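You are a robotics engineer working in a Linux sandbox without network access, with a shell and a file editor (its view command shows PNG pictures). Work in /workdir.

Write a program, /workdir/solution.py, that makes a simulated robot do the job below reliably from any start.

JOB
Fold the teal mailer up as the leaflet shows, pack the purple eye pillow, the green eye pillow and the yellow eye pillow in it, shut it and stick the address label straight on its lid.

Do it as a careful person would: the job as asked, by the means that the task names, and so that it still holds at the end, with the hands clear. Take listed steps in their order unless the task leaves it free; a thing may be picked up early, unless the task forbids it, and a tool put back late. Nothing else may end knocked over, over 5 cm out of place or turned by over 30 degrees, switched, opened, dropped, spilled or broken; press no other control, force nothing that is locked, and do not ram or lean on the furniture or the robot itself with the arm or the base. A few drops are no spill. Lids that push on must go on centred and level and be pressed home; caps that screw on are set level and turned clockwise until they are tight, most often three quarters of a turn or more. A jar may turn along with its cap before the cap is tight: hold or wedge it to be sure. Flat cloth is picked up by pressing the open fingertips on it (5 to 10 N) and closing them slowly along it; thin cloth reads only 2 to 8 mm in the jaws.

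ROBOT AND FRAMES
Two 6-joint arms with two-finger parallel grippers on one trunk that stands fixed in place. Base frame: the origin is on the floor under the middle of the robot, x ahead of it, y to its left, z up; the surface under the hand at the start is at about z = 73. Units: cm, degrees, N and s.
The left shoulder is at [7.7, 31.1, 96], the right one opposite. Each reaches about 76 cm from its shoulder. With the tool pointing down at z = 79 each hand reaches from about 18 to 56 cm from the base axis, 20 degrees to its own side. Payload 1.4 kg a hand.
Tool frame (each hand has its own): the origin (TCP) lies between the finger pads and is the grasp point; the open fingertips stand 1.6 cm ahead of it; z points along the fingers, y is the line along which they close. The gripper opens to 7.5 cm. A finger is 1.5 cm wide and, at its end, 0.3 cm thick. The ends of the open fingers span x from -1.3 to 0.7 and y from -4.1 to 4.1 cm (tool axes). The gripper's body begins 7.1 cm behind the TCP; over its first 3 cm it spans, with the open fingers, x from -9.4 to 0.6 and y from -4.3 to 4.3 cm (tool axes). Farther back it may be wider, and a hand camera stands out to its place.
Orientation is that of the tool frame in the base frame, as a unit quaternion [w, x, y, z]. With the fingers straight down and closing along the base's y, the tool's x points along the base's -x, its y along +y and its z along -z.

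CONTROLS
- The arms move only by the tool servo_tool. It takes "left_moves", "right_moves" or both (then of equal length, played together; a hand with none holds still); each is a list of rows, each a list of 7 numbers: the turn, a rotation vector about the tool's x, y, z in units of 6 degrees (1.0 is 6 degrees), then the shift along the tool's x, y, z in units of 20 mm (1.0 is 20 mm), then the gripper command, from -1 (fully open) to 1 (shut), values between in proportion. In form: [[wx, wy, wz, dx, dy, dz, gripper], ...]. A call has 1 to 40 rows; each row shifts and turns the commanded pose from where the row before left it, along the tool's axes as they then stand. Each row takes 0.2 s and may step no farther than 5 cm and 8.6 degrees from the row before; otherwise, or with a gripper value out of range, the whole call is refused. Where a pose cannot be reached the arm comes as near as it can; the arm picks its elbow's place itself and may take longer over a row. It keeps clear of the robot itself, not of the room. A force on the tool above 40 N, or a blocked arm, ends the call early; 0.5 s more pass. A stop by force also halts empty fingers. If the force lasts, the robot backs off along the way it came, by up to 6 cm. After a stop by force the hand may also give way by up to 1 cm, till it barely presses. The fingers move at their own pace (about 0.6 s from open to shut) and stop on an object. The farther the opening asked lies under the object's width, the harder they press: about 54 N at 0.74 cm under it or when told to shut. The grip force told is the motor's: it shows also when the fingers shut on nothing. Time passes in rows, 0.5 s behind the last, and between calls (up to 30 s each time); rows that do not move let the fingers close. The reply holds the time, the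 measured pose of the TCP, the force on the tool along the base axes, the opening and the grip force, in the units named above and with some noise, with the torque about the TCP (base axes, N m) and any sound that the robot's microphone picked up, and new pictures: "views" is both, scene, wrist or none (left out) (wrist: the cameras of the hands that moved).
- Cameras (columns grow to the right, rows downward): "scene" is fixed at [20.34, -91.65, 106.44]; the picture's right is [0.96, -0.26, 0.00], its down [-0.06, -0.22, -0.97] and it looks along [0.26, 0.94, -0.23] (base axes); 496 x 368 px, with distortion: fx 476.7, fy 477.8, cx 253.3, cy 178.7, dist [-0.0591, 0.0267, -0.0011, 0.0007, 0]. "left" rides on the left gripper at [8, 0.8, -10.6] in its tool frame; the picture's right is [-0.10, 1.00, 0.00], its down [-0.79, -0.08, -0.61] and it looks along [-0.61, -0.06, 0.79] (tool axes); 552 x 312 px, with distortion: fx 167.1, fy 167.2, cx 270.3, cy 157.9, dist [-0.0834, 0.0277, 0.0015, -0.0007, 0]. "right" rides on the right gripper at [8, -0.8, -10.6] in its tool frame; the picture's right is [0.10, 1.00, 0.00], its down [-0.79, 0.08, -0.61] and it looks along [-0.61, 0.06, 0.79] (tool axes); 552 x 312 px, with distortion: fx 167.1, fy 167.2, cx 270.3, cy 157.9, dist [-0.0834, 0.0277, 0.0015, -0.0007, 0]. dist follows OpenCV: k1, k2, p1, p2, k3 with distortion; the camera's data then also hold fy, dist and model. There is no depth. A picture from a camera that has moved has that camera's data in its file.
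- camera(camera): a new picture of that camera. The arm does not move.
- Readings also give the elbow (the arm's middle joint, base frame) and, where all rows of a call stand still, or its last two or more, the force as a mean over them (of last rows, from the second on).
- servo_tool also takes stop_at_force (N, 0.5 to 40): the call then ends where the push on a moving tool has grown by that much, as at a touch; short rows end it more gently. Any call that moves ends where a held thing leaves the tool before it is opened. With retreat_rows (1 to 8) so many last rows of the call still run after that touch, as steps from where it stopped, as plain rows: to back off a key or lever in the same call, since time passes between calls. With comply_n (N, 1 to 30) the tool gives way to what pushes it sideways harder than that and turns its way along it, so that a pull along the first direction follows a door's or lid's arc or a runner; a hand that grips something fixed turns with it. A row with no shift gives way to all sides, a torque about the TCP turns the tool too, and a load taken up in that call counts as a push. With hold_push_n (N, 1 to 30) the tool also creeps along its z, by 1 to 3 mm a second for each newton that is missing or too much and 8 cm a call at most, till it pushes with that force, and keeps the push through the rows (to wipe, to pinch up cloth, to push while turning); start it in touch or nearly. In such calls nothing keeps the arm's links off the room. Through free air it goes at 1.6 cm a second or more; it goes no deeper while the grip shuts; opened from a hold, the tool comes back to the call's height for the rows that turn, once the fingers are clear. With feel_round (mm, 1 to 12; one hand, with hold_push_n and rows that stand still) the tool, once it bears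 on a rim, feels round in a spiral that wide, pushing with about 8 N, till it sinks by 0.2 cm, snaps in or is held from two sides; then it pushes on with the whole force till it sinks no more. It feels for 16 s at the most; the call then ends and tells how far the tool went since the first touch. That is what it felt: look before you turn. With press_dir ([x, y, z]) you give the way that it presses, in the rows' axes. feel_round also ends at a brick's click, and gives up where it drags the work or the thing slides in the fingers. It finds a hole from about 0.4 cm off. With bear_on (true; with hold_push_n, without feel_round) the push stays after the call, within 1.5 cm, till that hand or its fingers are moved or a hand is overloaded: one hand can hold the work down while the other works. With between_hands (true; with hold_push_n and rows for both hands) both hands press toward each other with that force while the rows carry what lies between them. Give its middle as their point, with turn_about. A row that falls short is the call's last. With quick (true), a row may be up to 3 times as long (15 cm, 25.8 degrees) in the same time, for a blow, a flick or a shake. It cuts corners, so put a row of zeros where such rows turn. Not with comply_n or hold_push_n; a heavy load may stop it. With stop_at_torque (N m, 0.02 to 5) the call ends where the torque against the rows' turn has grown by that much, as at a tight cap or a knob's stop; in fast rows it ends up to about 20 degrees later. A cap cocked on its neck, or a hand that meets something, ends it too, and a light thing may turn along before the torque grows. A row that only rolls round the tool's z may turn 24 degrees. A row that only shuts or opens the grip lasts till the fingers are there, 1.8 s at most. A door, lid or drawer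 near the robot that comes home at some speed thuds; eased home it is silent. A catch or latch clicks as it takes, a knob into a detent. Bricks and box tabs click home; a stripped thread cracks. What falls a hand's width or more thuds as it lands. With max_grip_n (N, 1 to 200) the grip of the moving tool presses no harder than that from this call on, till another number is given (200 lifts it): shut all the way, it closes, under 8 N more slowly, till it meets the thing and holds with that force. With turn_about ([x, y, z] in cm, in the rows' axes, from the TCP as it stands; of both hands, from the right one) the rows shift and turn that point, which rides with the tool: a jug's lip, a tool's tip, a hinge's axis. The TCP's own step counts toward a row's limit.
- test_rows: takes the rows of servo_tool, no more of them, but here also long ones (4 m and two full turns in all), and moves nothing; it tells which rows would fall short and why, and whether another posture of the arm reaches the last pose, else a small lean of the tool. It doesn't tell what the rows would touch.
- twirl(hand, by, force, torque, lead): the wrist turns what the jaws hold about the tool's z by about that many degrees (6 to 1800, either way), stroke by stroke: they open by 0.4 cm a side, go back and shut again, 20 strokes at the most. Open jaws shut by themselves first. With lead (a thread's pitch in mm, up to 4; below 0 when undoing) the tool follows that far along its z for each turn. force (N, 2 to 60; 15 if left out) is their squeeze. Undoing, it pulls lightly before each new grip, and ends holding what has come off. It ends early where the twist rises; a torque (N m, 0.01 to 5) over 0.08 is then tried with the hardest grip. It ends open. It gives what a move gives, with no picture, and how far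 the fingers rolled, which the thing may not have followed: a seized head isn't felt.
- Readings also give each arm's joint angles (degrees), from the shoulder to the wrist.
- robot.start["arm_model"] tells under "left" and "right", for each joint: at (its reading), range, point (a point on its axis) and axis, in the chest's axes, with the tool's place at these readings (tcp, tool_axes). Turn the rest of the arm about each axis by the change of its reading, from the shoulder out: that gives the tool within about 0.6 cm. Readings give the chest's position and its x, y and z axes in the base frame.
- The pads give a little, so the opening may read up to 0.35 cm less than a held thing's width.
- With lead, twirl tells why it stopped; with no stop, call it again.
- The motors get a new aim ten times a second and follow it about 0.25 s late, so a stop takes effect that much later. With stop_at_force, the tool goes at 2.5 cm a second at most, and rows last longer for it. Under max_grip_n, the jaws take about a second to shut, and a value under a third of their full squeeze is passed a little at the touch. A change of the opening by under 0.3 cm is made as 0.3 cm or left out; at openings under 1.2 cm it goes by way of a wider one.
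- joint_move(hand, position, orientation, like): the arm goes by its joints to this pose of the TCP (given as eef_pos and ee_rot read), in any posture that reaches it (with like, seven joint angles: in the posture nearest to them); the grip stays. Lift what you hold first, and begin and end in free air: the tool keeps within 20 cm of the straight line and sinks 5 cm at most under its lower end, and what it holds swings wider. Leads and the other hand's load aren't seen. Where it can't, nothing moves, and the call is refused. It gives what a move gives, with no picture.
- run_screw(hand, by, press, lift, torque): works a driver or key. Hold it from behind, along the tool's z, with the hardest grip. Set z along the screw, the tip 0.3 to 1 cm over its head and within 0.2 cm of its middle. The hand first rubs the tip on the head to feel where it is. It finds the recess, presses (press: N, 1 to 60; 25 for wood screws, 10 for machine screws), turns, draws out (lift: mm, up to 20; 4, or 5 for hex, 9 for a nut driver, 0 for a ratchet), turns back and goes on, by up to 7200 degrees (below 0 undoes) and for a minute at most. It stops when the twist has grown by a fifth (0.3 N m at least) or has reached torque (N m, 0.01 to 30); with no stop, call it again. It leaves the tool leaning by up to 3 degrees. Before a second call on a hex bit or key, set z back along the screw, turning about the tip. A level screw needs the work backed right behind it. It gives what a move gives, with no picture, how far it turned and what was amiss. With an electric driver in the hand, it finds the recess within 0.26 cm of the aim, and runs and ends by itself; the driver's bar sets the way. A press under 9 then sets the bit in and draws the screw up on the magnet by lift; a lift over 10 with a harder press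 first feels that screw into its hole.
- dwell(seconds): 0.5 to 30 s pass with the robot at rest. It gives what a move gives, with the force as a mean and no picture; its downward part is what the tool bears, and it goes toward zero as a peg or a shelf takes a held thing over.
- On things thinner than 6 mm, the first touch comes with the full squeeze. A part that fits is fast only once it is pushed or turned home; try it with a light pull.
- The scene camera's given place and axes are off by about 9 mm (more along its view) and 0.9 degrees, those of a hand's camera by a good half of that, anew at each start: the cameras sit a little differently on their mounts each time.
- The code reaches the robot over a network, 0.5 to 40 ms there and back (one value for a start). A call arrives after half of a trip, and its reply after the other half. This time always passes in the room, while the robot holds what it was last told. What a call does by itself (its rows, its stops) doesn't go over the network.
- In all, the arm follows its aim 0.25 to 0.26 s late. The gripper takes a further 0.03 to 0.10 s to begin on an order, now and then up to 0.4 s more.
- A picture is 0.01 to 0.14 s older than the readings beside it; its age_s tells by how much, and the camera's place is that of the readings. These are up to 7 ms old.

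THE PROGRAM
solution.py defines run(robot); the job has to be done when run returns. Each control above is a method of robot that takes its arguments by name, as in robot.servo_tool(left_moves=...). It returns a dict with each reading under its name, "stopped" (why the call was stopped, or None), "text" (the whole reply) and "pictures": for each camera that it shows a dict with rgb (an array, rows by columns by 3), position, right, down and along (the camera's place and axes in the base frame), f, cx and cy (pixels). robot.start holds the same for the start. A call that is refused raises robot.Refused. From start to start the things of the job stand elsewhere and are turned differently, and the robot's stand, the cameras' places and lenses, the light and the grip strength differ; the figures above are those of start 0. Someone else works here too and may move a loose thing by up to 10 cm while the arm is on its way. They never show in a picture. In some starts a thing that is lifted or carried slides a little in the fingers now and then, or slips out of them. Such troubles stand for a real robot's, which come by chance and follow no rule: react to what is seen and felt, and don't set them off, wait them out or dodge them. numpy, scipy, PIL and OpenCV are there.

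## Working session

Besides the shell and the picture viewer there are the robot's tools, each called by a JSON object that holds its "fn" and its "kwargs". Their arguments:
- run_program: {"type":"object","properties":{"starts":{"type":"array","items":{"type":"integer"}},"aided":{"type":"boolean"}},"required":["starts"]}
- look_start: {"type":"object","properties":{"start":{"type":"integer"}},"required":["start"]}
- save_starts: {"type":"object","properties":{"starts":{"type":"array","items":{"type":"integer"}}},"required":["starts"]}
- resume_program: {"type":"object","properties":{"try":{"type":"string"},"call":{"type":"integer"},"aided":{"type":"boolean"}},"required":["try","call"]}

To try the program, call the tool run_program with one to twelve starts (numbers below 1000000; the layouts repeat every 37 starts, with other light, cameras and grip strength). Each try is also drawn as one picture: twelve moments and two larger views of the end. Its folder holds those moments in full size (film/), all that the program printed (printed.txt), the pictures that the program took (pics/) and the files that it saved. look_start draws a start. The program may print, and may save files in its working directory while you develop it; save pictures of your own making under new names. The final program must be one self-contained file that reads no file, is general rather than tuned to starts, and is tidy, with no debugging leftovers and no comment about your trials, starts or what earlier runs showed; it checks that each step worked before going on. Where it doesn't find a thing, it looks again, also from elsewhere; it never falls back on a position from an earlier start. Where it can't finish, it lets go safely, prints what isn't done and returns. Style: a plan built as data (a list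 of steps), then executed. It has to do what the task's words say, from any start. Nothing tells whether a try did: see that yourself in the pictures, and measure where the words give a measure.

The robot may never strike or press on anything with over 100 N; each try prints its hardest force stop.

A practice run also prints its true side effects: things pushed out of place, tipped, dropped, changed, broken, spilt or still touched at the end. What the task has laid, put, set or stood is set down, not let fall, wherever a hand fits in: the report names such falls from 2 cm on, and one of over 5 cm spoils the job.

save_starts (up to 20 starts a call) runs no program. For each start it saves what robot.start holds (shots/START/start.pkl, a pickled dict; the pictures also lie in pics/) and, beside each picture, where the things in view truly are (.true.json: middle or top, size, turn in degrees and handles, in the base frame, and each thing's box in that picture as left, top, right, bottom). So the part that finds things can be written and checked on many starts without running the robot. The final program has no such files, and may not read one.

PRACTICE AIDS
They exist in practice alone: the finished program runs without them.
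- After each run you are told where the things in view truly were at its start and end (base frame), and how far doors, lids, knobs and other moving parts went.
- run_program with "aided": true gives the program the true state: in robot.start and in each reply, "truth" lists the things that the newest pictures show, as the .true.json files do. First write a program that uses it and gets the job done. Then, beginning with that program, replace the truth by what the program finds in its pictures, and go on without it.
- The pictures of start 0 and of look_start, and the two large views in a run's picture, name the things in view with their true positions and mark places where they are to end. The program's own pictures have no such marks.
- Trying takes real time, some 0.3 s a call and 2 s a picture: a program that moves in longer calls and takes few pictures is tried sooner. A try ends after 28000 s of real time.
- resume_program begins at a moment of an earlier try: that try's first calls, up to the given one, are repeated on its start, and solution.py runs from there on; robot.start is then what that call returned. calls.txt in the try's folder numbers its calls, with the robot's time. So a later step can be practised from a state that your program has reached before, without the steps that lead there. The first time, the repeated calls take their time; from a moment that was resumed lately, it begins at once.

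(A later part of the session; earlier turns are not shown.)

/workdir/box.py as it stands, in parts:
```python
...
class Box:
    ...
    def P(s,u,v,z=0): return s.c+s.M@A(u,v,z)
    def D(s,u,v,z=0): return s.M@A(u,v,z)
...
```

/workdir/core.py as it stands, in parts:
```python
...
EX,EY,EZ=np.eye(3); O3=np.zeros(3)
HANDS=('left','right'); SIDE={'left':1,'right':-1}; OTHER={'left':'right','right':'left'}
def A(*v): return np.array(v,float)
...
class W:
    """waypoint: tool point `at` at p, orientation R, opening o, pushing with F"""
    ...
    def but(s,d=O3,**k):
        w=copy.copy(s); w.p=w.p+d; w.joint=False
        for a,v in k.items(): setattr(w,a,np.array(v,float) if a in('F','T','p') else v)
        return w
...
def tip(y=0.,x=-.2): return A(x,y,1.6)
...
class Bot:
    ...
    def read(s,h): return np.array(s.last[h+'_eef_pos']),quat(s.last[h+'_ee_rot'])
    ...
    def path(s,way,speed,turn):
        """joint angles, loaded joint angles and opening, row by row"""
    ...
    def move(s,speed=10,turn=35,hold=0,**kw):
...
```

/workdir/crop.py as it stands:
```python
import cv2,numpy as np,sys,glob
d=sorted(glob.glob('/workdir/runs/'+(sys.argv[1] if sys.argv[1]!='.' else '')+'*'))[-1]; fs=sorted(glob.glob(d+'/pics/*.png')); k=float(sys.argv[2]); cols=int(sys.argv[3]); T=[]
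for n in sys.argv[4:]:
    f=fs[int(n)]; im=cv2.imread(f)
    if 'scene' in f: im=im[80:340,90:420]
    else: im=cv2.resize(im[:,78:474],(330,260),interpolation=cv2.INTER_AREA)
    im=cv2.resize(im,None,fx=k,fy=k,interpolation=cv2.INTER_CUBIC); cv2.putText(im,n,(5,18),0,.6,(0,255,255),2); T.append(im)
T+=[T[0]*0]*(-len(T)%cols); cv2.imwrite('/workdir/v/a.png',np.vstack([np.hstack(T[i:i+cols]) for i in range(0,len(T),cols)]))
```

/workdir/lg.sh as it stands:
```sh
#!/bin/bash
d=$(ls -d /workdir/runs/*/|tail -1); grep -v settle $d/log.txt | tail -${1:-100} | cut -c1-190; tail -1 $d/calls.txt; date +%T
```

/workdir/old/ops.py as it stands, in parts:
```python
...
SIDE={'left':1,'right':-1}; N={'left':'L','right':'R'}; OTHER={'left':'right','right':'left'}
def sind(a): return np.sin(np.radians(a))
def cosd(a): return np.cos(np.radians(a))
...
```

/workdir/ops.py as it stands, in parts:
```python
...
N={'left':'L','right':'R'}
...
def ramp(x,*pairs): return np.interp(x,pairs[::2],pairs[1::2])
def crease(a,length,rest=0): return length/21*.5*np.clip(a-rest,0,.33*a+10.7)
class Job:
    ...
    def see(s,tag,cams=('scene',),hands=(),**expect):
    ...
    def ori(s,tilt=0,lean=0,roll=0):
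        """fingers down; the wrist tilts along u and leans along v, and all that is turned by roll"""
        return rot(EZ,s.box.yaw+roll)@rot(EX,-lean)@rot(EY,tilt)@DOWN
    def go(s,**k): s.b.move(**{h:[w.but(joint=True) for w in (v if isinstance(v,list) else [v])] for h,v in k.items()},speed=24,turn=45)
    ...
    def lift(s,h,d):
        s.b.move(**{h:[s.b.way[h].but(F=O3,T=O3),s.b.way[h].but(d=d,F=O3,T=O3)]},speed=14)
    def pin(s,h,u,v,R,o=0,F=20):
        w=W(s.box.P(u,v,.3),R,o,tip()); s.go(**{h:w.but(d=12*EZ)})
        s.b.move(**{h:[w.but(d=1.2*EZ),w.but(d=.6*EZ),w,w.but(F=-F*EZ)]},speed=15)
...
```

```bash
cd /workdir; cat ops.py; echo ------; cat box.py
```

```text
import itertools
from flat import *
from lay import blocks
from box import *
N={'left':'L','right':'R'}
DOWN=np.diag([-1.,1,-1])
def ramp(x,*pairs): return np.interp(x,pairs[::2],pairs[1::2])
def crease(a,length,rest=0): return length/21*.5*np.clip(a-rest,0,.33*a+10.7)
class Job:
    def __init__(s,robot):
        s.b=b=Bot(robot); s.mock=b.mock; s.tag=''; s.seen=''
        if s.mock: b.watch=s.watch
        if 'box' not in b.mem:
            cal30(b); m=b.truth['teal mailer']; b.mem['box']=Box(m['centre'],m['yaw']+90)
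            b.mem['blocks']=blocks(robot.start['truth'])
        s.box=b.mem['box']; s.blocks=b.mem['blocks']
    def watch(s,h,Q,w):
        b=s.b; o=OTHER[h]
        if w.card: s.box.a.update(w.card); Q=Q[-1:]
        t=worst(gaps(b.arm[h],Q,w.o,b.arm[o].balls(b.qw[o],b.way[o].o),s.standing(),w.joint,s.blocks))
        if t and t!=s.seen: print(s.tag,h,w.p.round(),{k:round(v) for k,v in (w.card or {}).items()},t)
        s.seen=t
    def see(s,tag,cams=('scene',),hands=(),**expect):
        s.box.a.update(expect); s.tag=tag
        if s.mock: return
        s.b.state(tag,cams,hands); t=s.b.truth
        if 'teal mailer' in t:
            m=t['teal mailer']; s.box.c[:2]=m['centre'][:2]; s.box.yaw=m['yaw']+90
        for n,k in TRUE.items():
            if k in t: s.box.a[n]=t[k]['now']
        s.b.save()
    def ori(s,tilt=0,lean=0,roll=0):
        """fingers down; the wrist tilts along u and leans along v, and all that is turned by roll"""
        return rot(EZ,s.box.yaw+roll)@rot(EX,-lean)@rot(EY,tilt)@DOWN
    def go(s,**k): s.b.move(**{h:[w.but(joint=True) for w in (v if isinstance(v,list) else [v])] for h,v in k.items()},speed=24,turn=45)
    def home(s,*hands): s.go(**{h:W(A(31,SIDE[h]*33,93),DOWN) for h in hands})
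    def lift(s,h,d):
        s.b.move(**{h:[s.b.way[h].but(F=O3,T=O3),s.b.way[h].but(d=d,F=O3,T=O3)]},speed=14)
    def pin(s,h,u,v,R,o=0,F=20):
        w=W(s.box.P(u,v,.3),R,o,tip()); s.go(**{h:w.but(d=12*EZ)})
        s.b.move(**{h:[w.but(d=1.2*EZ),w.but(d=.6*EZ),w,w.but(F=-F*EZ)]},speed=15)
    def prise(s,h,Hf,outf,length,R0,turns=(45,),hold=3):
        """raise a flat panel: one finger on the crease, the other on the edge"""
        b=s.b; o=min(7.5,length+1.3); x=-.2+.7*np.clip(-R0[2,0]*8,-1,1); R0=s.box.M.T@R0
        for attempt in range(3):
            H=s.box.P(*Hf); out=s.box.D(*outf); axis=cross(out,EZ); R=rot(axis,-np.degrees(.3/o))@s.box.M@R0; k=np.sign(R[:,1]@out); B=lambda o:tip(-k*(o/2+.15),x)
            w=W(H-out*(o-length-.6+.15)+.1*EZ,R,o,B(o))
            if not attempt: s.go(**{h:w.but(d=12*EZ)})
            b.move(**{h:[w.but(d=2*EZ),w.but(d=1*EZ)]},speed=15); b.settle(h,.2)
            b.move(**{h:[w,w.but(F=-13*EZ,T=-axis*.3)]},speed=4,hold=1); p=H-out*.15+.1*EZ
            for n,turn in enumerate(turns):
                b.move(**{h:W(p,R,0,B(length-.1),-13*EZ,-axis*.3*(n==0))},hold=8,max_grip_n=8)
                got=length-.2 if s.mock else b.last[h+'_opening']; p=b.point(h,B(got)); log('  pinch',got,length,p-H)
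                if got<length-1.5: break
                if s.mock: b.r.o[h]=got
                b.move(**{h:W(p,rot(axis,14)@R,0,B(got),-14*EZ)},turn=20)
                if not s.mock and b.last[h+'_opening']<got-.8: log('  slipped'); break
                b.move(**{h:W(p,rot(axis,turn)@R,0,B(got),-14*EZ)},turn=20); b.wait(hold)
                if not s.mock and b.last[h+'_opening']<got-1.5: log('  slipped'); break
                p=p-out*.3; b.move(**{h:W(p,b.way[h].R,7.5,B(7.5),-4*EZ)},hold=1,max_grip_n=200)
                b.move(**{h:[W(p,R,7.5,B(7.5),-4*EZ)]+[W(p,R,7.5,B(7.5),-12*EZ)]*(n<len(turns)-1)})
            else: s.lift(h,6*EZ); s.see('prised'); return
            b.move(**{h:b.way[h].but(d=2*EZ,F=O3,T=O3)}); b.move(**{h:w.but(d=4*EZ)},max_grip_n=200); s.see('again')
        raise RuntimeError('no prise')
    def room(s,h,ws,other=None,card=True):
        b=s.b; arm=b.arm[h]; g={}; keep=dict(s.box.a); o=OTHER[h]
        ob=b.arm[o].balls(b.arm[o].solve(other.point(),other.R),other.o) if other else None
        for w in ws:
            s.box.a.update(w.card or {})
            for k,v in gaps(arm,arm.solve(w.point(),w.R),w.o,ob,s.standing() if card else None,False,s.blocks).items(): g[k]=min(g.get(k,9),v)
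        s.box.a.update(keep); return g
    def standing(s): return {n:c for n,c in s.box.cloud().items() if c[:,2].max()>74}
    def choose(s,h,make,*choices,**kw):
        best=None
        for c in itertools.product(*choices):
            g=s.room(h,make(*c),**kw); m=min(g.values())
            if best is None or m>best[0]+.1: best=m,c,g
            if m>.2: break
        log('  choose',s.tag,best[1],worst(best[2])); return best[1]
    def touch(s,h,w):
        """how far under the point w the table is felt"""
        b=s.b; b.move(**{h:[w.but(d=1.3*EZ),w.but(d=.3*EZ),w.but(F=-3*EZ)]},speed=10,hold=1); d=(b.point(h,w.at)-w.p)[2]; log('  touch',d); return d*EZ
    def handle(s,h):
        """take the raised inner wall by its faces"""
        b=s.b; k=SIDE[h]; out=s.box.D(0,k); s.tag='handle'
        def make(up,tilt,u):
            w=W(s.box.P(u,k*17.9,.15)+3*(out*cosd(up)+EZ*sind(up)),s.ori(tilt,k*(90-up)),3.6,tip()); return [w.but(d=4*out),w]
        a,w=make(*s.choose(h,make,(45,55),(-15,-25,0,-35,12,25),(0,-4.5,4.5),card=False)); s.go(**{h:a.but(d=9*EZ)})
        b.move(**{h:[a,w]}); b.move(**{h:w.but(o=0)},hold=3,max_grip_n=200); s.see('handle',hands=[h])
    def shift(s,h,x,y):
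        b=s.b; w=b.way[h]; r=rot(EZ,-s.box.yaw); t=A(x,y,73)
        b.move(**{h:w.but(p=t+r@(w.p-s.box.c),R=r@w.R)},speed=5,turn=12); s.box.c[:]=t; s.box.yaw=0; s.see('moved',hands=[h])
    def let_go(s,h):
        b=s.b; k=SIDE[h]; out=s.box.D(0,k); w=b.way[h].but(o=3.6,F=O3)
        b.move(**{h:w},hold=1); b.move(**{h:[w.but(d=4*out),w.but(d=4*out+9*EZ)]})
    def lid_at(s,a,rest=0,o=None,out=0,du=None):
        D=s.box.D; e=D(cosd(a),0,sind(a)); n=lambda a:D(sind(a),0,-cosd(a)); r=ramp(a,8,12,25,9,100,9,135,9.8); o=(.7 if a<60 else 2.5) if o is None else o
        z=D(ramp(a,10,-.2,40,-.25,70,-.3,90,-.3,115,-.12,145,-.1) if du is None else du,1,ramp(a,10,.4,25,.3,60,.25,90,.3,115,.35,145,.42))
        return W(s.box.P(6.65,ramp(a,8,10.5,25,8.6,70,8.6,100,8.9),.15)+r*e+.3*n(a)+out*unit(z),frame(-z,y=n(a-ramp(a,90,0,115,15))),o,tip(o/2+.15),-n(a)*crease(a,21,rest)/r,card={'back':a})
    def side_pin(s,h,u,tilt=-12):
        k=SIDE[h]; w=W(s.box.P(u,k*9.2,.3),s.ori(tilt,k*50),0,tip()); s.go(**{h:w.but(d=12*EZ)})
        s.b.move(**{h:[w.but(d=1.2*EZ),w.but(d=.6*EZ),w,w.but(F=-20*EZ)]},speed=15)
    def fold_back(s):
        b=s.b; P=s.box.P; s.tag='back'; s.side_pin('right',-3.5)
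        w=s.lid_at(3,o=3).but(p=P(19,16.7,.4),F=O3,card=None); s.go(left=w.but(d=10*EZ))
        b.move(left=[w,w.but(p=P(19,11,.4))],speed=6)
        b.move(left=s.lid_at(8),hold=3)
        b.move(left=[s.lid_at(a) for a in(16,25,35,45,55)],speed=6)
        b.move(left=[s.lid_at(a) for a in range(66,157,10)],speed=8); b.wait(4); s.see('over',hands=HANDS)
        b.move(left=[s.lid_at(x,rest=83) for x in (130,115,100,85)],speed=8)
    def carry(s,x,y):
        b=s.b; w=s.lid_at(85,90,0,du=0); b.move(left=w.but(o=2.5)); b.move(left=w,hold=2,max_grip_n=200); s.lift('right',12*EZ); s.see('held',hands=['left']); s.shift('left',x,y)
        w=s.lid_at(80,90,0,du=0).but(o=4.5); b.move(left=w,hold=1); b.move(left=w.but(d=s.box.D(-1.2,8.5,2.5))); s.see('set')
    def front_at(s,a,o,rest=0,v=11,lean=None):
        e=s.box.D(-cosd(a),0,sind(a)); n=s.box.D(-sind(a),0,-cosd(a)); r=ramp(a,30,4.8,60,4.8,88,4,112,4,122,5,140,5)
        lean=ramp(a,30,-15,75,-12,88,-2,112,22,128,8,148,3) if lean is None else lean
        return W(s.box.P(-6.65,v,.15)+r*e+.2*n,s.ori(-8,lean,-90),o,tip(-o/2-.1),-n*crease(a,21,rest)/r*(o>0),card={'front':a})
    def tab_at(s,a,o=0,out=0,toe=30):
        Ra=s.box.M@rot(EY,a); e=-Ra[:,0]; d=Ra@A(0,cosd(toe),sind(toe)); psi=ramp(a,0,0,20,12,45,25,70,33)
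        return W(s.box.P(-6.65,10.5+out,.15)+3.6*e+2.2*d,frame(-(d*cosd(psi)+e*sind(psi)),y=Ra@A(0,sind(toe),-cosd(toe))),o,tip(),Ra[:,2]*crease(a,21)/3.4*(o==0),card={'front':a})
    def front(s):
        b=s.b; P=s.box.P; s.tag='front'
        s.prise('left',(-9.5,10.5),(0,1),6.02,s.ori(0),(40,),2); s.box.a['fearL']=13
        s.go(left=s.tab_at(0,2.2,5).but(d=7*EZ)); s.pin('right',0.5,-6,s.ori(-22,-25),F=24)
        b.move(left=[s.tab_at(0,2.2,5),s.tab_at(0,2.2)]); b.move(left=s.tab_at(0),hold=4,max_grip_n=15); s.see('tab',hands=HANDS)
        b.move(left=[s.tab_at(a) for a in range(10,71,10)],speed=5); b.wait(3); s.see('raised',hands=HANDS)
        b.move(left=[s.tab_at(35).but(F=O3)]); b.move(left=[s.tab_at(35,3),s.tab_at(35,3,5).but(d=1.5*EZ)],max_grip_n=200); s.see('let go')
        w=s.front_at(20,7,40).but(p=P(-14,11,1.5),card=None); s.go(left=[b.way['left'].but(d=6*EZ,card=None),w.but(d=8*EZ)])
        b.move(left=[w]+[s.front_at(a,7,33) for a in range(28,89,10)],speed=8); b.move(left=s.front_at(88,0),hold=3,max_grip_n=200); s.see('pinched',hands=HANDS)
        b.move(left=[s.front_at(a,0) for a in(100,114)]); s.see('tilted',hands=HANDS)
        b.move(left=[s.front_at(116,1.3,v=11),s.front_at(120,1.3,v=9,lean=16)]+[s.front_at(a,3.5,v=9) for a in(128,138,148)],speed=6); b.wait(4); s.see('over',hands=HANDS)
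        b.move(left=[s.front_at(a,3.5,83,v=9,lean=5) for a in (130,110,90,70)],speed=8); s.lift('left',9*EZ); s.see('free',front=83)
    def hold_base(s,h):
        k=SIDE[h]; s.pin(h,-1.5,k*5,s.ori(-18,k*14))
    def ear_at(s,h,j,e,rest=0,r=4.3,z=2):
        k=SIDE[h]; n=('bear' if j>0 else 'fear')+N[h]; R,t=s.box.frames(**{n:e})[n]
        ori=s.ori(ramp(e,0,-8,60,-20,130,-35),k*ramp(e,0,45,130,35)) if j>0 else s.ori(5,0,k*ramp(e,0,85,90,80,140,55))
        return W(t+R@A(j*(6.65+z),k*(10.5+r),-.9),ori,0,tip(),R[:,2]*crease(e,6,rest)/r,card={n:e})
    def ear(s,h,j,top=140):
        b=s.b; s.tag='ear'; n=('bear' if j>0 else 'fear')+N[h]; k=SIDE[h]; w=s.ear_at(h,j,-20).but(card=None,F=O3); away=9*EZ if j<0 else 7*EZ+7*k*EY; s.go(**{h:w.but(d=away)})
        b.move(**{h:[w]+[s.ear_at(h,j,e) for e in np.linspace(0,top,11)]},speed=7); b.wait(3); s.see('ear over',hands=HANDS)
        b.move(**{h:[s.ear_at(h,j,e,85) for e in(120,100,85)]+[s.ear_at(h,j,65,85).but(card=None)]}); s.lift(h,away); s.see('ear',**{n:85})
    def roll(s,h):
        b=s.b; P=s.box.P; k=SIDE[h]; s.tag='roll'
        def at(v,z,lean,o,**card): return W(P(-1,k*v,z),s.ori(-15,k*lean),o,tip(-k*(o/2+.15)),card={n+N[h]:a for n,a in card.items()})
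        w=at(25.3,.7,45,0); s.go(**{h:w.but(d=9*EZ)})
        b.move(**{h:[w,at(21,.9,50,0),at(19.2,2.2,50,0,outer=12)]+[at(10.8+8.6*cosd(a),.15+8.6*sind(a),50,0,outer=a-5,inner=40) for a in range(25,96,14)]},speed=8); s.see('up',hands=[h])
        b.move(**{h:[at(8.6,9.3,50,3.5),at(7,8.6,46,5.5)]},speed=5); s.see('open',hands=[h])
        b.move(**{h:[at(6.4,6.9,38,5.6)]},speed=5); s.see('level',hands=[h])
        b.move(**{h:[at(6.6,5,20,4.5),at(7.2,3.6,6,3.6)]},speed=5); s.see('down',hands=[h])
        b.move(**{h:[at(8,3,0,2.7),at(9,2.7,0,1.7)]},speed=3); s.see('in',hands=[h])
        w=W(P(-1,k*10.46,2.7),s.ori(-15),0,tip()); b.move(**{h:w},hold=3,max_grip_n=25); s.see('shut',hands=[h])
        b.move(**{h:w.but(o=4)},hold=1,max_grip_n=200); s.lift(h,9*EZ); s.see('rolled')
------
from core import *
T=.15
def mirror(half): return half+[(u,-v) for u,v in half[::-1]]
def make():
    P={'base':(None,None,None,mirror([(-6.65,10.8),(6.65,10.8)])),
       'front':('base',(-6.65,0),(-1,0),mirror([(-6.65,10.5),(-13.12,10.5)])),
       'back':('base',(6.65,0),(1,0),mirror([(6.65,10.5),(13.16,10.5)])),
       'lid':('back',(13.16,0),(1,0),mirror([(13.16,9.7),(26.1,9.7)])),
       'tuck':('lid',(26.1,0),(1,0),mirror([(26.1,9.3),(30.3,9.1),(31.28,8.67),(31.88,7.6)]))}
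    for s,n in((1,'L'),(-1,'R')):
        m=lambda pts,k=1:[(k*u,s*v) for u,v in pts]
        ear=[(6.9,10.5),(6.9,16.1),(7.3,16.52),(11.3,16.52),(12.78,14.1),(12.92,10.5)]
        P['fear'+n]=('front',(0,s*10.5),(0,s),m(ear,-1)); P['bear'+n]=('back',(0,s*10.5),(0,s),m(ear))
        P['outer'+n]=('base',(0,s*10.8),(0,s),m([(-6.8,10.8),(-6.8,17.33),(6.8,17.33),(6.8,10.8)]))
        P['top'+n]=('outer'+n,(0,s*17.33),(0,s),m([(-6.8,17.33),(-6.8,18.01),(6.8,18.01),(6.8,17.33)]))
        P['inner'+n]=('top'+n,(0,s*18.01),(0,s),m([(-6.43,18.01),(-6.18,24.27),(6.18,24.27),(6.43,18.01)]))
        P['wing'+n]=('lid',(0,s*9.7),(0,s),m([(13.3,9.7),(14.3,11.88),(16.5,13.82),(18.7,15.04),(23.3,15.04),(25.2,9.7)]))
    return P
PANELS=make()
TRUE={'front':'front wall','back':'back wall','lid':'lid','tuck':'tuck flap'}
for n,w in(('L','left'),('R','right')): TRUE.update({'fear'+n:w+' front ear','bear'+n:w+' back ear','outer'+n:w+' outer wall','top'+n:w+' wall top','inner'+n:w+' inner wall','wing'+n:w+' lid wing'})
class Box:
    def __init__(s,c,yaw): s.c=np.array([c[0],c[1],73.]); s.yaw=yaw; s.a={n:0. for n in PANELS}
    @property
    def M(s): return rot(EZ,s.yaw)
    def P(s,u,v,z=0): return s.c+s.M@A(u,v,z)
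    def D(s,u,v,z=0): return s.M@A(u,v,z)
    def frames(s,**over):
        """for each panel (R,t): flat (u,v,height over the card's middle) to the base frame"""
        a={**s.a,**over}; F={}
        for n,(par,H,out,poly) in PANELS.items():
            if par is None: F[n]=(s.M,s.c+T*EZ); continue
            R,t=F[par]; r=rot(A(out[1],-out[0],0),a[n]); H=A(*H,0); F[n]=(R@r,t+R@(H-r@H))
        return F
    def on(s,n,u,v,w=0,**over): R,t=s.frames(**over)[n]; return t+R@A(u,v,w)
    def cloud(s,step=.7):
        out={}
        for n,(R,t) in s.frames().items():
            if n not in GRID:
                p=np.array(PANELS[n][3],np.float32); lo,hi=p.min(0),p.max(0)
                g=[(u,v) for u in np.linspace(lo[0],hi[0],int((hi[0]-lo[0])/step)+2) for v in np.linspace(lo[1],hi[1],int((hi[1]-lo[1])/step)+2) if cv2.pointPolygonTest(p,(float(u),float(v)),True)>-.1]
                GRID[n]=np.c_[np.array(g),np.zeros(len(g))]
            out[n]=t+GRID[n]@R.T
        return out
GRID={}
```

{"fn": "resume_program", "kwargs": {"try": "044_start30", "call": 102, "aided": true}}

```text
start 30: the program ran to its end; ended at 195 s after 16 calls; force stops 0; side effects: order box is still touched; picture: runs/046_start30/film.png
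truly, at the start (base frame, cm): teal mailer middle [36.7, -0.6, 73.1], turned -88.0 degrees; eye pillow middle [27.8, 32.5, 73.9], turned 168.0 degrees; teal mailer inside top [37.1, -0.6, 73.3], turned -88.0 degrees; eye pillow middle [40.8, 34.3, 73.9], turned -74.0 degrees; eye pillow middle [60.6, 27.5, 73.9], turned 162.0 degrees; address label middle [46.6, -32.0, 80.5], turned -115.0 degrees; foam insert middle [36.7, 53.5, 75.3], turned -89.0 degrees; teal mailer front wall middle [26.8, -1.0, 73.1], turned to 0.0 degrees (shut 90.0, open 0.0); teal mailer right front ear middle [27.5, -14.5, 73.1], turned to -0.0 degrees (shut 90.0, open 0.0); gift tray middle [36.7, 72.0, 75.1], turned -90.0 degrees; teal mailer right outer wall middle [37.3, -14.7, 73.1], turned to 0.0 degrees (shut 90.0, open 0.0); teal mailer left front ear middle [26.3, 12.4, 73.1], turned to -0.0 degrees (shut 90.0, open 0.0); teal mailer right wall top middle [37.4, -18.3, 73.1], turned to 0.0 degrees (shut 90.0, open 0.0); teal mailer left outer wall middle [36.1, 13.5, 73.1], turned to 0.0 degrees (shut 90.0, open 0.0); teal mailer back wall middle [46.6, -0.2, 73.1], turned to -0.0 degrees (shut 90.0, open 0.0); teal mailer right inner wall middle [37.6, -21.8, 73.1], turned to 0.0 degrees (shut 90.0, open 0.0)
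truly, at the end (base frame, cm): teal mailer middle [40.8, 0.2, 73.1], turned -98.0 degrees; eye pillow middle [27.8, 32.5, 73.9], turned 168.0 degrees; teal mailer inside top [41.2, 0.1, 73.3], turned -98.0 degrees; eye pillow middle [40.8, 34.3, 73.9], turned -74.0 degrees; address label middle [46.6, -32.0, 80.5], turned -115.0 degrees; teal mailer right outer wall middle [38.8, -13.8, 73.2], turned to 0.1 degrees (shut 90.0, open 0.0); teal mailer front wall middle [33.2, 1.2, 76.2], turned to 72.5 degrees (shut 90.0, open 0.0); teal mailer right front ear middle [31.4, -12.2, 76.1], turned to 0.3 degrees (shut 90.0, open 0.0); teal mailer back wall middle [48.4, -0.9, 76.2], turned to 71.2 degrees (shut 90.0, open 0.0); teal mailer right back ear middle [46.6, -14.3, 76.1], turned to -1.0 degrees (shut 90.0, open 0.0); teal mailer right wall top middle [38.4, -17.4, 73.2], turned to 0.9 degrees (shut 90.0, open 0.0); teal mailer right inner wall middle [37.9, -20.4, 74.8], turned to 28.7 degrees (shut 90.0, open 0.0); teal mailer left front ear middle [35.5, 14.5, 76.2], turned to 7.4 degrees (shut 90.0, open 0.0); teal mailer right lid wing middle [50.3, -13.4, 85.4], turned to -12.1 degrees (shut 90.0, open 0.0); teal mailer lid middle [51.5, -1.3, 85.5], turned to 0.5 degrees (shut 90.0, open 0.0); teal mailer left outer wall middle [42.7, 14.1, 73.2], turned to 0.1 degrees (shut 90.0, open 0.0)
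truly, parts that move: teal mailer front wall turns from 90 (shut) to 0 (open) degrees: 0 at the start, 0 to 124.3 on the way, 72.5 at the end; teal mailer right front ear turns from 90 (shut) to 0 (open) degrees: -0 at the start, -0 to 1.1 on the way, 0.3 at the end; teal mailer right outer wall turns from 90 (shut) to 0 (open) degrees: 0 at the start, 0 to 0.4 on the way, 0.1 at the end; teal mailer left front ear turns from 90 (shut) to 0 (open) degrees: -0 at the start, -0.1 to 39.3 on the way, 7.4 at the end; teal mailer right wall top turns from 90 (shut) to 0 (open) degrees: 0 at the start, 0 to 1 on the way, 0.9 at the end; teal mailer left outer wall turns from 90 (shut) to 0 (open) degrees: 0 at the start, 0 to 0.3 on the way, 0.1 at the end; teal mailer back wall turns from 90 (shut) to 0 (open) degrees: -0 at the start, -0 to 75.6 on the way, 71.2 at the end; teal mailer right inner wall turns from 90 (shut) to 0 (open) degrees: 0 at the start, 0 to 28.9 on the way, 28.7 at the end
```

```bash
cd /workdir; ./lg.sh; python3 crop.py . 1 3 1 2 3 4 5 6
```

```text
resumed True
[140] t=183.4 n=1 [40.0, 0.2, 73.1] -94.0 0 bw=73 fw=124 lwt=1 riw=29
     left err [-0.84  0.2   0.24] [0.2 1.4 0. ] push [ 5.7 -0.6 -8. ] o 0.0 43.3 q [ 43.  31. 110.  25.  87. -47.]
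[150] t=184.3 n=2 [40.0, 0.2, 73.1] -94.0 0 bw=73 fw=124 lwt=1 riw=29
     left err [-2.14  0.48  0.  ] [0.9 4.3 0.2] push [  7.3  -0.5 -11. ] o 0.0 42.8 q [ 42.  34. 108.  28.  85. -48.]
[155] t=185.3 n=3 [40.0, 0.2, 73.1] -94.0 0 bw=73 fw=124 lwt=1 riw=29
     left err [-2.76  0.69 -0.25] [1.2 5.4 0.3] push [  8.5  -0.3 -14.4] o 0.0 43.0 q [ 42.  35. 108.  29.  84. -49.]
[160] t=186.2 n=4 [40.0, 0.2, 73.1] -94.0 0 bw=73 fw=111 lfe=3 lwt=1 riw=29
     left err [-4.22  1.47 -1.6 ] [2.5 9.4 0.4] push [  8.3   0.5 -12.2] o 0.0 42.8 q [ 41.  38. 107.  30.  82. -49.]
[165] t=187.1 n=5 [40.0, 0.2, 73.1] -94.0 0 bw=73 fw=114 lfe=3 lwt=1 riw=29
     left err [-4.7   1.84 -2.03] [ 3.2 10.2  0.6] push [  7.6   0.9 -16.5] o 0.0 42.7 q [ 41.  40. 107.  31.  82. -49.]
[free] t=195.3 n=7 [40.8, 0.2, 73.1] -98.0 0 bw=71 fw=72 lfe=7 riw=29 rlwg=-12
118 195.3 s camera
21:35:28
```

View /workdir/v/a.png

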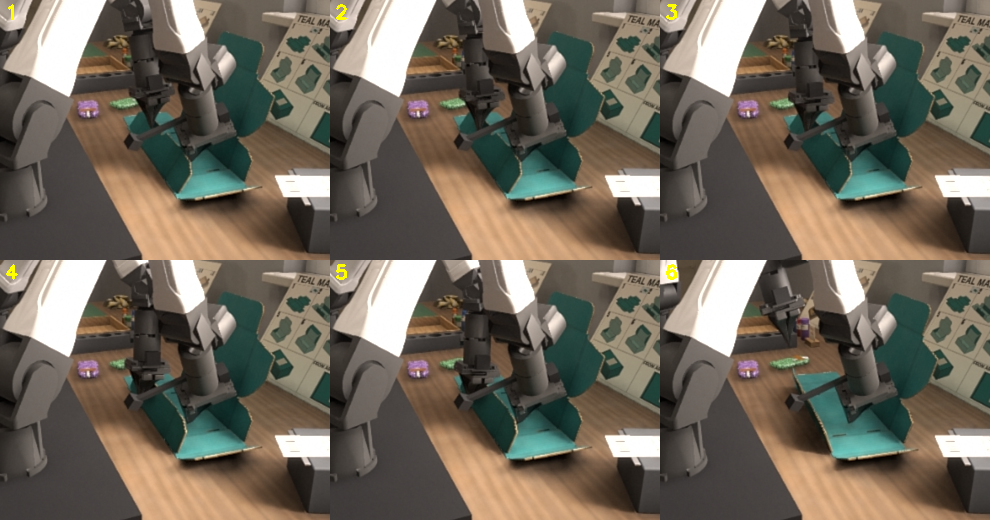

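```bash
cd /workdir; cat /tmp/q.py; python3 /tmp/q.py 046_start30 184.3 front=124; grep -h "over\]" runs/0[34]*/log.txt | head -20; ls runs/046_start30 runs/042_start30; grep -rh "back wall turns" runs/*/ --include=*.txt | head
```

```text
import sys; sys.path.insert(0,'/workdir')
from ops import *
np.set_printoptions(precision=1,suppress=True,linewidth=200)
d=glob.glob('/workdir/runs/'+sys.argv[1]+'*')[0]; t=float(sys.argv[2])
e=min(pickle.load(open(d+'/state2.pkl','rb'))[::-1],key=lambda e:abs(e['last']['clock']-t)); box=e['mem']['box']; print(e['last']['clock'],{k:round(v) for k,v in box.a.items() if abs(v)>2})
for kv in sys.argv[3:]: k,v=kv.split('='); box.a[k]=float(v)
B={}
for h in HANDS:
    a=e['arm'][h]; q=a.inverse(np.array(e['last'][h+'_eef_pos']),quat(e['last'][h+'_ee_rot'])); B[h]=(a,q,e['last'][h+'_opening'])
for h in HANDS:
    a,q,o=B[h]; a2,q2,o2=B[OTHER[h]]; C,r,n=a.balls(q,o)
    print(h,e['last'][h+'_ft_force'],e['last'][h+'_torque'],worst(gaps(a,q,o,a2.balls(q2,o2),box.cloud(),True,e['mem']['blocks']),1.2))
    print('  lowest',{NAMES[i]:(box.M.T@(C[n==i][(C[n==i][:,2]-r[n==i]).argmin()]-box.c)).round(1).tolist() for i in range(5)})
for h in HANDS:
    a,q,o=B[h]; qc=a.inverse(*e['cmd'][h]); print(h,'lag',qc-q,'torque',np.radians(qc-q)*KP,'q',q,e['last'][h+'_joint angles'])
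    p,R,P,Ax=a.chain(q); print(P)
184.3 {'front': 124, 'back': 73, 'wingL': 8, 'innerR': 29, 'wingR': -12}
left [-7.6, 1.8, 10.2] [0.07, 0.08, 0.05] front:finger=-0.6
  lowest {'finger': [-4.7, 5.9, 3.3], 'plate': [-8.2, 6.3, 13.1], 'motor': [-5.1, 3.4, 17.1], 'camera': [-4.2, 16.0, 14.3], 'wrist': [-2.0, 0.7, 23.1]}
right [1.6, -0.1, 23.9] [-0.14, 0.35, 0.16] front:finger=-1.0 fearR:finger=-0.9 base:finger=-0.6
  lowest {'finger': [-0.9, -6.5, -0.3], 'plate': [-3.0, -13.4, 7.2], 'motor': [-0.9, -12.2, 12.6], 'camera': [-12.8, -11.0, 7.6], 'wrist': [1.2, -10.7, 19.5]}
left lag [-1.4  2.4 -0.7 -6.7  3.3 -2. ] torque [-2.   3.3 -0.9 -1.2  0.6 -0.4] q [ 42.1  33.8 108.1  28.2  84.7 -48.5] [42.1, 33.8, 0.0, 107.9, 28.4, 84.7, -48.4]
[[  6.   30.   96. ]
 [  7.5  28.6  96. ]
 [ 18.4  18.8 117.9]
 [ 33.1   5.5 102.4]
 [ 34.    4.6  95.1]
 [ 34.    4.6  95.1]]
right lag [ 0.3  6.7  4.1 13.3  5.5 -2.4] torque [ 0.4  9.3  5.7  2.3  1.  -0.4] q [ 29.6  35.9 125.1 -11.2  83.2  36. ] [29.6, 35.9, 0.0, 125.1, -11.2, 83.3, 36.1]
[[  6.  -30.   96. ]
 [  7.7 -29.   96. ]
 [ 21.2 -21.4 117.4]
 [ 33.1 -14.7  96.2]
 [ 36.3 -12.8  89.8]
 [ 36.3 -12.8  89.8]]
[over] t=84.1 n=1 [37.4, 1.4, 73.1] -94.0 0 riw=29
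[over] t=84.6 n=7 [37.5, 1.4, 73.1] -94.0 0 riw=29
[over] t=88.1 n=5 [36.6, 1.8, 73.1] -90.0 0 fw=1 rfe=1 riw=29
[over] t=122.2 n=12 [37.6, 2.2, 73.1] -93.0 0 bw=3
[over] t=86.9 n=7 [36.5, 1.8, 73.1] -89.0 0 lbe=-2 llwg=20 rbe=-2 rfe=1 riw=29 rlwg=-21 rwt=1
[over] t=163.4 n=16 [40.8, -0.3, 73.2] -87.0 0 bw=70 fw=97 lfe=24 rbe=-1 riw=29
[over] t=86.8 n=1 [36.6, 1.9, 73.1] -89.0 0 lbe=-7 llwg=15 rbe=-7 rfe=1 rlwg=-27
[over] t=160.3 n=9 [40.9, 0.0, 73.2] -96.0 0 bw=73 fw=98 lfe=18 rbe=-1 riw=29
[over] t=175.8 n=8 [39.9, 0.3, 73.1] -93.0 0 bw=73 fw=124 lbe=-1 lfe=1 lwt=1
[ear over] t=201.8 n=10 [40.0, 0.3, 73.1] -93.0 0 bw=73 fw=64 lfe=144 lwt=1
[ear over] t=216.4 n=12 [40.0, 0.3, 73.1] -93.0 0 bw=66 fw=64 lbe=128 lfe=82 llwg=8 lwt=1
runs/042_start30:
calls.txt
film
film.png
log.txt
pics
printed.txt
rec.pkl
solution.py
state2.pkl

runs/046_start30:
calls.txt
film
film.png
log.txt
pics
printed.txt
rec.pkl
solution.py
state2.pkl
```

```bash
cd /workdir; cat > solution.py <<'E'
import sys; sys.path.insert(0,'/workdir')
from ops import *
def at(s,a,rest=0,F=0,r=5.2):
    e=s.box.D(-cosd(a),0,sind(a)); n=s.box.D(-sind(a),0,-cosd(a))
    return W(s.box.P(-6.65,7.5,.15)+r*e+.35*n,s.ori(-10,-ramp(a,20,15,60,15,170,5),-90),0,tip(),-n*(F+crease(a,21,rest)/r),card={'front':a})
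def run(robot):
    s=Job(robot); b=s.b; s.lift('right',12*EZ); s.pin('right',2.8,-13,s.ori(10,0,90),F=24); s.see('pin',hands=['right'])
    w=at(s,50,80); b.move(left=[w.but(d=7*EZ-2*EX),w])
    b.move(left=[at(s,a,70) for a in range(60,141,10)],speed=8); s.see('140',hands=HANDS)
    for a,F in((150,2),(155,6),(160,10)): b.move(left=at(s,a,0,F),speed=4); s.see(str(a),hands=['left'])
    b.move(left=[at(s,a,95) for a in (150,130,110,90,70)],speed=8); s.lift('left',9*EZ); s.see('free',('scene','left'))
E
python3 mock.py 30 044_start30 102
```

```text
pin left [37.  8. 77.] {'front': 140} arm:wrist=-0.0
140 left [38.  8. 76.] {'front': 150} arm:wrist=-0.3
dry run: 10 calls 23 s
```

{"fn": "resume_program", "kwargs": {"try": "044_start30", "call": 102, "aided": true}}

```text
start 30: the program crashed; ended at 197 s after 12 calls; force stops 0; side effects: order box front is still touched; order box right side is still touched; picture: runs/047_start30/film.png
truly, at the start (base frame, cm): teal mailer middle [36.7, -0.6, 73.1], turned -88.0 degrees; eye pillow middle [27.8, 32.5, 73.9], turned 168.0 degrees; teal mailer inside top [37.1, -0.6, 73.3], turned -88.0 degrees; eye pillow middle [40.8, 34.3, 73.9], turned -74.0 degrees; eye pillow middle [60.6, 27.5, 73.9], turned 162.0 degrees; address label middle [46.6, -32.0, 80.5], turned -115.0 degrees; foam insert middle [36.7, 53.5, 75.3], turned -89.0 degrees; teal mailer front wall middle [26.8, -1.0, 73.1], turned to 0.0 degrees (shut 90.0, open 0.0); teal mailer right front ear middle [27.5, -14.5, 73.1], turned to -0.0 degrees (shut 90.0, open 0.0); gift tray middle [36.7, 72.0, 75.1], turned -90.0 degrees; teal mailer right outer wall middle [37.3, -14.7, 73.1], turned to 0.0 degrees (shut 90.0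, open 0.0); teal mailer left front ear middle [26.3, 12.4, 73.1], turned to -0.0 degrees (shut 90.0, open 0.0); teal mailer right wall top middle [37.4, -18.3, 73.1], turned to 0.0 degrees (shut 90.0, open 0.0); teal mailer left outer wall middle [36.1, 13.5, 73.1], turned to 0.0 degrees (shut 90.0, open 0.0); teal mailer back wall middle [46.6, -0.2, 73.1], turned to -0.0 degrees (shut 90.0, open 0.0); teal mailer right inner wall middle [37.6, -21.8, 73.1], turned to 0.0 degrees (shut 90.0, open 0.0)
truly, at the end (base frame, cm): teal mailer middle [40.0, 0.3, 73.1], turned -93.0 degrees; eye pillow middle [27.8, 32.5, 73.9], turned 168.0 degrees; teal mailer inside top [40.4, 0.3, 73.3], turned -93.0 degrees; eye pillow middle [40.8, 34.3, 73.9], turned -74.0 degrees; eye pillow middle [61.2, 22.4, 73.9], turned 164.0 degrees; address label middle [46.6, -32.0, 80.5], turned -115.0 degrees; teal mailer right outer wall middle [39.1, -13.8, 73.1], turned to -0.0 degrees (shut 90.0, open 0.0); teal mailer right back ear middle [46.8, -13.6, 76.1], turned to -1.0 degrees (shut 90.0, open 0.0); teal mailer right wall top middle [38.9, -17.4, 73.2], turned to 0.9 degrees (shut 90.0, open 0.0); teal mailer left front ear middle [36.2, 13.9, 75.6], turned to -13.8 degrees (shut 90.0, open 0.0); teal mailer right front ear middle [34.6, -12.8, 75.6], turned to -13.0 degrees (shut 90.0, open 0.0); teal mailer left outer wall middle [40.8, 14.4, 73.1], turned to 0.0 degrees (shut 90.0, open 0.0); teal mailer right inner wall middle [38.7, -20.5, 74.7], turned to 28.7 degrees (shut 90.0, open 0.0); teal mailer front wall middle [35.9, 0.5, 75.1], turned to 143.1 degrees (shut 90.0, open 0.0); teal mailer left wall top middle [41.0, 17.9, 73.2], turned to 1.3 degrees (shut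 90.0, open 0.0); teal mailer left back ear middle [48.5, 13.3, 76.1], turned to -1.0 degrees (shut 90.0, open 0.0)
truly, parts that move: teal mailer front wall turns from 90 (shut) to 0 (open) degrees: 0 at the start, 0 to 143.1 on the way, 143.1 at the end; teal mailer right front ear turns from 90 (shut) to 0 (open) degrees: -0 at the start, -13 to 0.5 on the way, -13 at the end; teal mailer right outer wall turns from 90 (shut) to 0 (open) degrees: 0 at the start, 0 to 0.3 on the way, -0 at the end; teal mailer left front ear turns from 90 (shut) to 0 (open) degrees: -0 at the start, -13.8 to 7.4 on the way, -13.8 at the end; teal mailer right wall top turns from 90 (shut) to 0 (open) degrees: 0 at the start, 0 to 0.9 on the way, 0.9 at the end; teal mailer left outer wall turns from 90 (shut) to 0 (open) degrees: 0 at the start, 0 to 0 on the way, 0 at the end; teal mailer back wall turns from 90 (shut) to 0 (open) degrees: -0 at the start, -0 to 73.1 on the way, 71.8 at the end; teal mailer right inner wall turns from 90 (shut) to 0 (open) degrees: 0 at the start, 0 to 28.8 on the way, 28.7 at the end
Traceback (most recent call last):
  File "solution.py", line 10, in run
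    for a,F in((150,2),(155,6),(160,10)): b.move(left=at(s,a,0,F),speed=4); s.see(str(a),hands=['left'])
                                          ~~~~~~^^^^^^^^^^^^^^^^^^^^^^^^^^
  File "/workdir/core.py", line 184, in move
    if 'out of reach' in r['text']: raise RuntimeError('fell short')
                                    ^^^^^^^^^^^^^^^^^^^^^^^^^^^^^^^^
RuntimeError: fell short
```

```bash
cd /workdir; ./lg.sh
```

```text
resumed True
[pin] t=189.9 n=1 [40.0, 0.3, 73.1] -93.0 0 bw=72 fw=71 lfe=7 riw=29 rlwg=-12
     right err [-0.14  0.35 -0.55] [0.6 0.5 0.1] push [ -0.2  -0.4 -23.1] o 0.0 42.9 q [ 35.  54.  83.  48.  99. -55.]
[140] t=194.4 n=2 [40.0, 0.3, 73.1] -93.0 0 fw=136 lwt=1 rfe=-2 riw=29
     left err [0.14 0.13 0.08] [ 0.  -0.4  0.3] push [ 3.7 -0.5 -5.3] o 0.0 43.6 q [ 39.  29. 114.  22.  87. -51.]
     right err [-0.12  0.34 -0.55] [0.5 0.4 0.1] push [ -0.2  -0.4 -23.1] o 0.0 42.4 q [ 35.  54.  83.  48.  99. -55.]
[150] t=195.3 n=3 [40.0, 0.3, 73.1] -93.0 0 fw=139 lfe=-4 lwt=1 rfe=-5 riw=29
     left err [-0.19  0.17  0.52] [ 0.2 -0.2  0.5] push [  5.5  -0.9 -11.4] o 0.0 42.6 q [ 39.  31. 113.  23.  87. -51.]
[155] t=196.2 n=4 [40.0, 0.3, 73.1] -93.0 0 fw=142 lfe=-10 lwt=1 rfe=-10 riw=29
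     left err [-0.26  0.21  0.65] [ 0.4 -0.1  0.3] push [  7.   -1.  -16.3] o 0.0 42.6 q [ 38.  32. 112.  24.  87. -51.]
   !! ['left hand out of reach, approached as far as the arm can: row 1 (row 1: the arm would meet the other arm; short by 0.8 cm and 1.0 degrees)']
114 197.0 s servo_tool
21:37:33
```

```bash
cd /workdir; python3 - <<'E'
import re
s=open('ops.py').read()
i=s.index("    def roll(s,h):")
s=s[:i]+'''    def roll_at(s,h,a,B,d,lean,o=None,u=-1):
        """the inner finger on the inner wall, d from its crease; with no opening given, the outer finger bears the outer wall"""
        k=SIDE[h]; e=lambda a:A(cosd(a),sind(a)); t=max(B/2-ramp(B,40,10,90,0),5); g=a+B; n=e(g+90)
        arm=6.53*e(a)+.68*e(a+t)+d*e(g); p=A(10.8,.15)+arm-.33*n; F=n*crease(a,13)/max(arm@e(g),8)
        if g>165: F=A(-1,min(n[1]*(crease(B/2,13)/d+.7),-.5))
        if o is None: o=max((.15-(p-A(10.8,.15))@e(a-90))/(e(-lean)@e(a-90))-.15,.9)
        return W(s.box.P(u,k*p[0],p[1]),s.ori(-15,k*lean),o,tip(-k*(o/2+.15)),s.box.D(0,k*F[0],F[1]),card={'outer'+N[h]:a,'top'+N[h]:t,'inner'+N[h]:B-t})
    def roll(s,h):
        b=s.b; P=s.box.P; k=SIDE[h]; s.tag='roll'; at=lambda *a:s.roll_at(h,*a); C=('scene',)
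        w=W(P(-1,k*25.3,.7),s.ori(-15,k*45),0,tip()); s.go(**{h:w.but(d=9*EZ)})
        b.move(**{h:[w,w.but(p=P(-1,k*22,.9),R=s.ori(-15,k*50)),at(10,30,4.5,50,0),at(25,33,4.8,50,0),at(40,38,4.8,50,0),at(54,44,4.8,50,4),at(68,52,4.8,50,7.5)]},speed=8); s.see('up',C,hands=[h])
        b.move(**{h:[at(74,66,4.8,46,7.5),at(76,84,4.8,40,7.3)]},speed=5); s.see('160',C,hands=[h])
        b.move(**{h:[at(78,102,4.8,32)]},speed=5); s.see('level',C,hands=[h])
        b.move(**{h:[at(80,125,4.6,20)]},speed=5); s.see('205',C,hands=[h])
        b.move(**{h:[at(84,150,4.2,8)]},speed=5); s.see('234',C,hands=[h])
        b.move(**{h:[at(88,170,4,0)]},speed=3); s.see('258',C,hands=[h])
        w=W(P(-1,k*10.46,2.7),s.ori(-15),0,tip()); b.move(**{h:w},hold=3,max_grip_n=25); s.see('shut',C,hands=[h])
        b.move(**{h:w.but(o=4)},hold=1,max_grip_n=200); s.lift(h,9*EZ); s.see('rolled',C+(h,))
'''
open('ops.py','w').write(s)
E
cat > solution.py <<'E'
import sys; sys.path.insert(0,'/workdir')
from ops import *
def run(robot):
    s=Job(robot); s.roll('left')
E
python3 mock.py 30 044_start30 149
```

```text
dry run: 10 calls 15 s
```

{"fn": "resume_program", "kwargs": {"try": "044_start30", "call": 149, "aided": true}}

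```text
start 30: the program ran to its end; ended at 287 s after 19 calls; force stops 0; side effects: order box is still touched; order box left inner is still touched; picture: runs/048_start30/film.png
truly, at the start (base frame, cm): teal mailer middle [36.7, -0.6, 73.1], turned -88.0 degrees; eye pillow middle [27.8, 32.5, 73.9], turned 168.0 degrees; teal mailer inside top [37.1, -0.6, 73.3], turned -88.0 degrees; eye pillow middle [40.8, 34.3, 73.9], turned -74.0 degrees; eye pillow middle [60.6, 27.5, 73.9], turned 162.0 degrees; address label middle [46.6, -32.0, 80.5], turned -115.0 degrees; foam insert middle [36.7, 53.5, 75.3], turned -89.0 degrees; teal mailer front wall middle [26.8, -1.0, 73.1], turned to 0.0 degrees (shut 90.0, open 0.0); teal mailer right front ear middle [27.5, -14.5, 73.1], turned to -0.0 degrees (shut 90.0, open 0.0); gift tray middle [36.7, 72.0, 75.1], turned -90.0 degrees; teal mailer right outer wall middle [37.3, -14.7, 73.1], turned to 0.0 degrees (shut 90.0, open 0.0); teal mailer left front ear middle [26.3, 12.4, 73.1], turned to -0.0 degrees (shut 90.0, open 0.0); teal mailer right wall top middle [37.4, -18.3, 73.1], turned to 0.0 degrees (shut 90.0, open 0.0); teal mailer left outer wall middle [36.1, 13.5, 73.1], turned to 0.0 degrees (shut 90.0, open 0.0); teal mailer back wall middle [46.6, -0.2, 73.1], turned to -0.0 degrees (shut 90.0, open 0.0); teal mailer right inner wall middle [37.6, -21.8, 73.1], turned to 0.0 degrees (shut 90.0, open 0.0)
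truly, at the end (base frame, cm): teal mailer middle [40.0, 0.2, 73.1], turned -94.0 degrees; eye pillow middle [27.8, 32.5, 73.9], turned 168.0 degrees; teal mailer inside top [40.4, 0.2, 73.3], turned -94.0 degrees; eye pillow middle [40.8, 34.3, 73.9], turned -74.0 degrees; eye pillow middle [61.2, 22.4, 73.9], turned 164.0 degrees; address label middle [46.6, -32.0, 80.5], turned -115.0 degrees; teal mailer left inner wall middle [40.7, 10.6, 82.6], turned to 50.3 degrees (shut 90.0, open 0.0); teal mailer left wall top middle [40.8, 12.6, 79.8], turned to 3.3 degrees (shut 90.0, open 0.0); teal mailer front wall middle [32.1, 0.7, 76.1], turned to 67.3 degrees (shut 90.0, open 0.0); teal mailer right outer wall middle [39.1, -13.8, 73.2], turned to 0.5 degrees (shut 90.0, open 0.0); teal mailer left front ear middle [35.6, 11.3, 77.2], turned to 83.8 degrees (shut 90.0, open 0.0); teal mailer right front ear middle [31.3, -12.7, 76.0], turned to 0.5 degrees (shut 90.0, open 0.0); teal mailer left outer wall middle [40.7, 11.8, 76.3], turned to 76.9 degrees (shut 90.0, open 0.0); teal mailer back wall middle [47.9, -0.3, 76.2], turned to 68.0 degrees (shut 90.0, open 0.0); teal mailer left back ear middle [45.7, 10.7, 77.2], turned to 83.9 degrees (shut 90.0, open 0.0); teal mailer right wall top middle [38.9, -17.4, 73.2], turned to 0.8 degrees (shut 90.0, open 0.0)
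truly, parts that move: teal mailer front wall turns from 90 (shut) to 0 (open) degrees: 0 at the start, 0 to 67.6 on the way, 67.3 at the end; teal mailer right front ear turns from 90 (shut) to 0 (open) degrees: -0 at the start, -0 to 0.5 on the way, 0.5 at the end; teal mailer right outer wall turns from 90 (shut) to 0 (open) degrees: 0 at the start, 0 to 0.5 on the way, 0.5 at the end; teal mailer left front ear turns from 90 (shut) to 0 (open) degrees: -0 at the start, -0 to 108.3 on the way, 83.8 at the end; teal mailer right wall top turns from 90 (shut) to 0 (open) degrees: 0 at the start, 0 to 0.9 on the way, 0.8 at the end; teal mailer left outer wall turns from 90 (shut) to 0 (open) degrees: 0 at the start, 0 to 97.2 on the way, 76.9 at the end; teal mailer back wall turns from 90 (shut) to 0 (open) degrees: -0 at the start, -0 to 75.8 on the way, 68 at the end; teal mailer right inner wall turns from 90 (shut) to 0 (open) degrees: 0 at the start, 0 to 28.7 on the way, 28.7 at the end
```

```bash
cd /workdir; ./lg.sh; python3 crop.py . 1 3 1 2 3 4 5 7
```

```text
resumed True
[up] t=277.3 n=1 [40.0, 0.3, 73.1] -93.0 0 bw=70 fw=66 lbe=82 lfe=82 liw=33 low=71 lwt=9
     left err [-0.12  0.16 -0.09] [ 0.3  0.  -0.1] push [ 0.7 -3.5 -2. ] o 7.5 0.1 q [  2.  26. 128.   2.  43.  19.]
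[160] t=278.9 n=2 [40.0, 0.3, 73.1] -93.0 0 bw=70 fw=66 lbe=92 lfe=93 liw=41 low=91 lwt=12
     left err [-0.19 -0.11  0.52] [-1.1 -0.1 -0.1] push [ 1.2 -2.4 -3.3] o 7.5 0.1 q [ 12.  25. 128.  -1.  55.  26.]
[level] t=279.8 n=3 [40.0, 0.3, 73.1] -93.0 0 bw=70 fw=66 lbe=104 lfe=102 liw=56 low=95 lwt=14
     left err [-0.18 -0.16  0.78] [-1.7  0.2 -0.3] push [ 1.6 -3.7 -6.2] o 5.61 0.4 q [ 17.  24. 125.   3.  63.  28.]
[205] t=280.7 n=4 [40.0, 0.3, 73.1] -93.0 0 bw=69 fw=66 lbe=102 lfe=100 liw=76 low=94 lwt=8
     left err [-0.19 -0.28  1.96] [-3.6  1.3 -0.2] push [  4.3  -8.1 -15.6] o 4.6 0.2 q [ 22.  24. 120.  11.  74.  28.]
[234] t=282.2 n=5 [40.0, 0.3, 73.1] -93.0 0 bw=69 fw=66 lbe=99 lfe=98 liw=85 low=93 lwt=4
     left err [-0.2  -0.98  3.41] [-3.6  0.4 -0.6] push [  6.6  -7.4 -22.9] o 3.22 11.3 q [ 28.  25. 114.  20.  86.  30.]
[258] t=283.1 n=6 [40.0, 0.2, 73.1] -94.0 0 bw=69 fw=66 lbe=102 lfe=100 liw=82 low=94 lwt=6
     left err [-0.   -1.11  4.15] [-3.9  0.3 -0.4] push [  7.4  -5.6 -25.5] o 1.91 14.7 q [ 31.  27. 110.  26.  94.  31.]
[shut] t=284.4 n=7 [40.0, 0.2, 73.1] -94.0 0 bw=69 fw=67 lbe=106 lfe=104 liw=76 low=96 lwt=9
     left err [ 0.17 -1.14  4.39] [-3.7 -0.5 -0.9] push [  8.5  -3.8 -26.5] o 1.22 13.2 q [ 31.  27. 110.  26.  94.  29.]
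[rolled] t=287.1 n=9 [40.0, 0.2, 73.1] -94.0 0 bw=68 fw=67 lbe=84 lfe=84 liw=50 low=77 lwt=3
168 287.1 s camera
21:41:32
```

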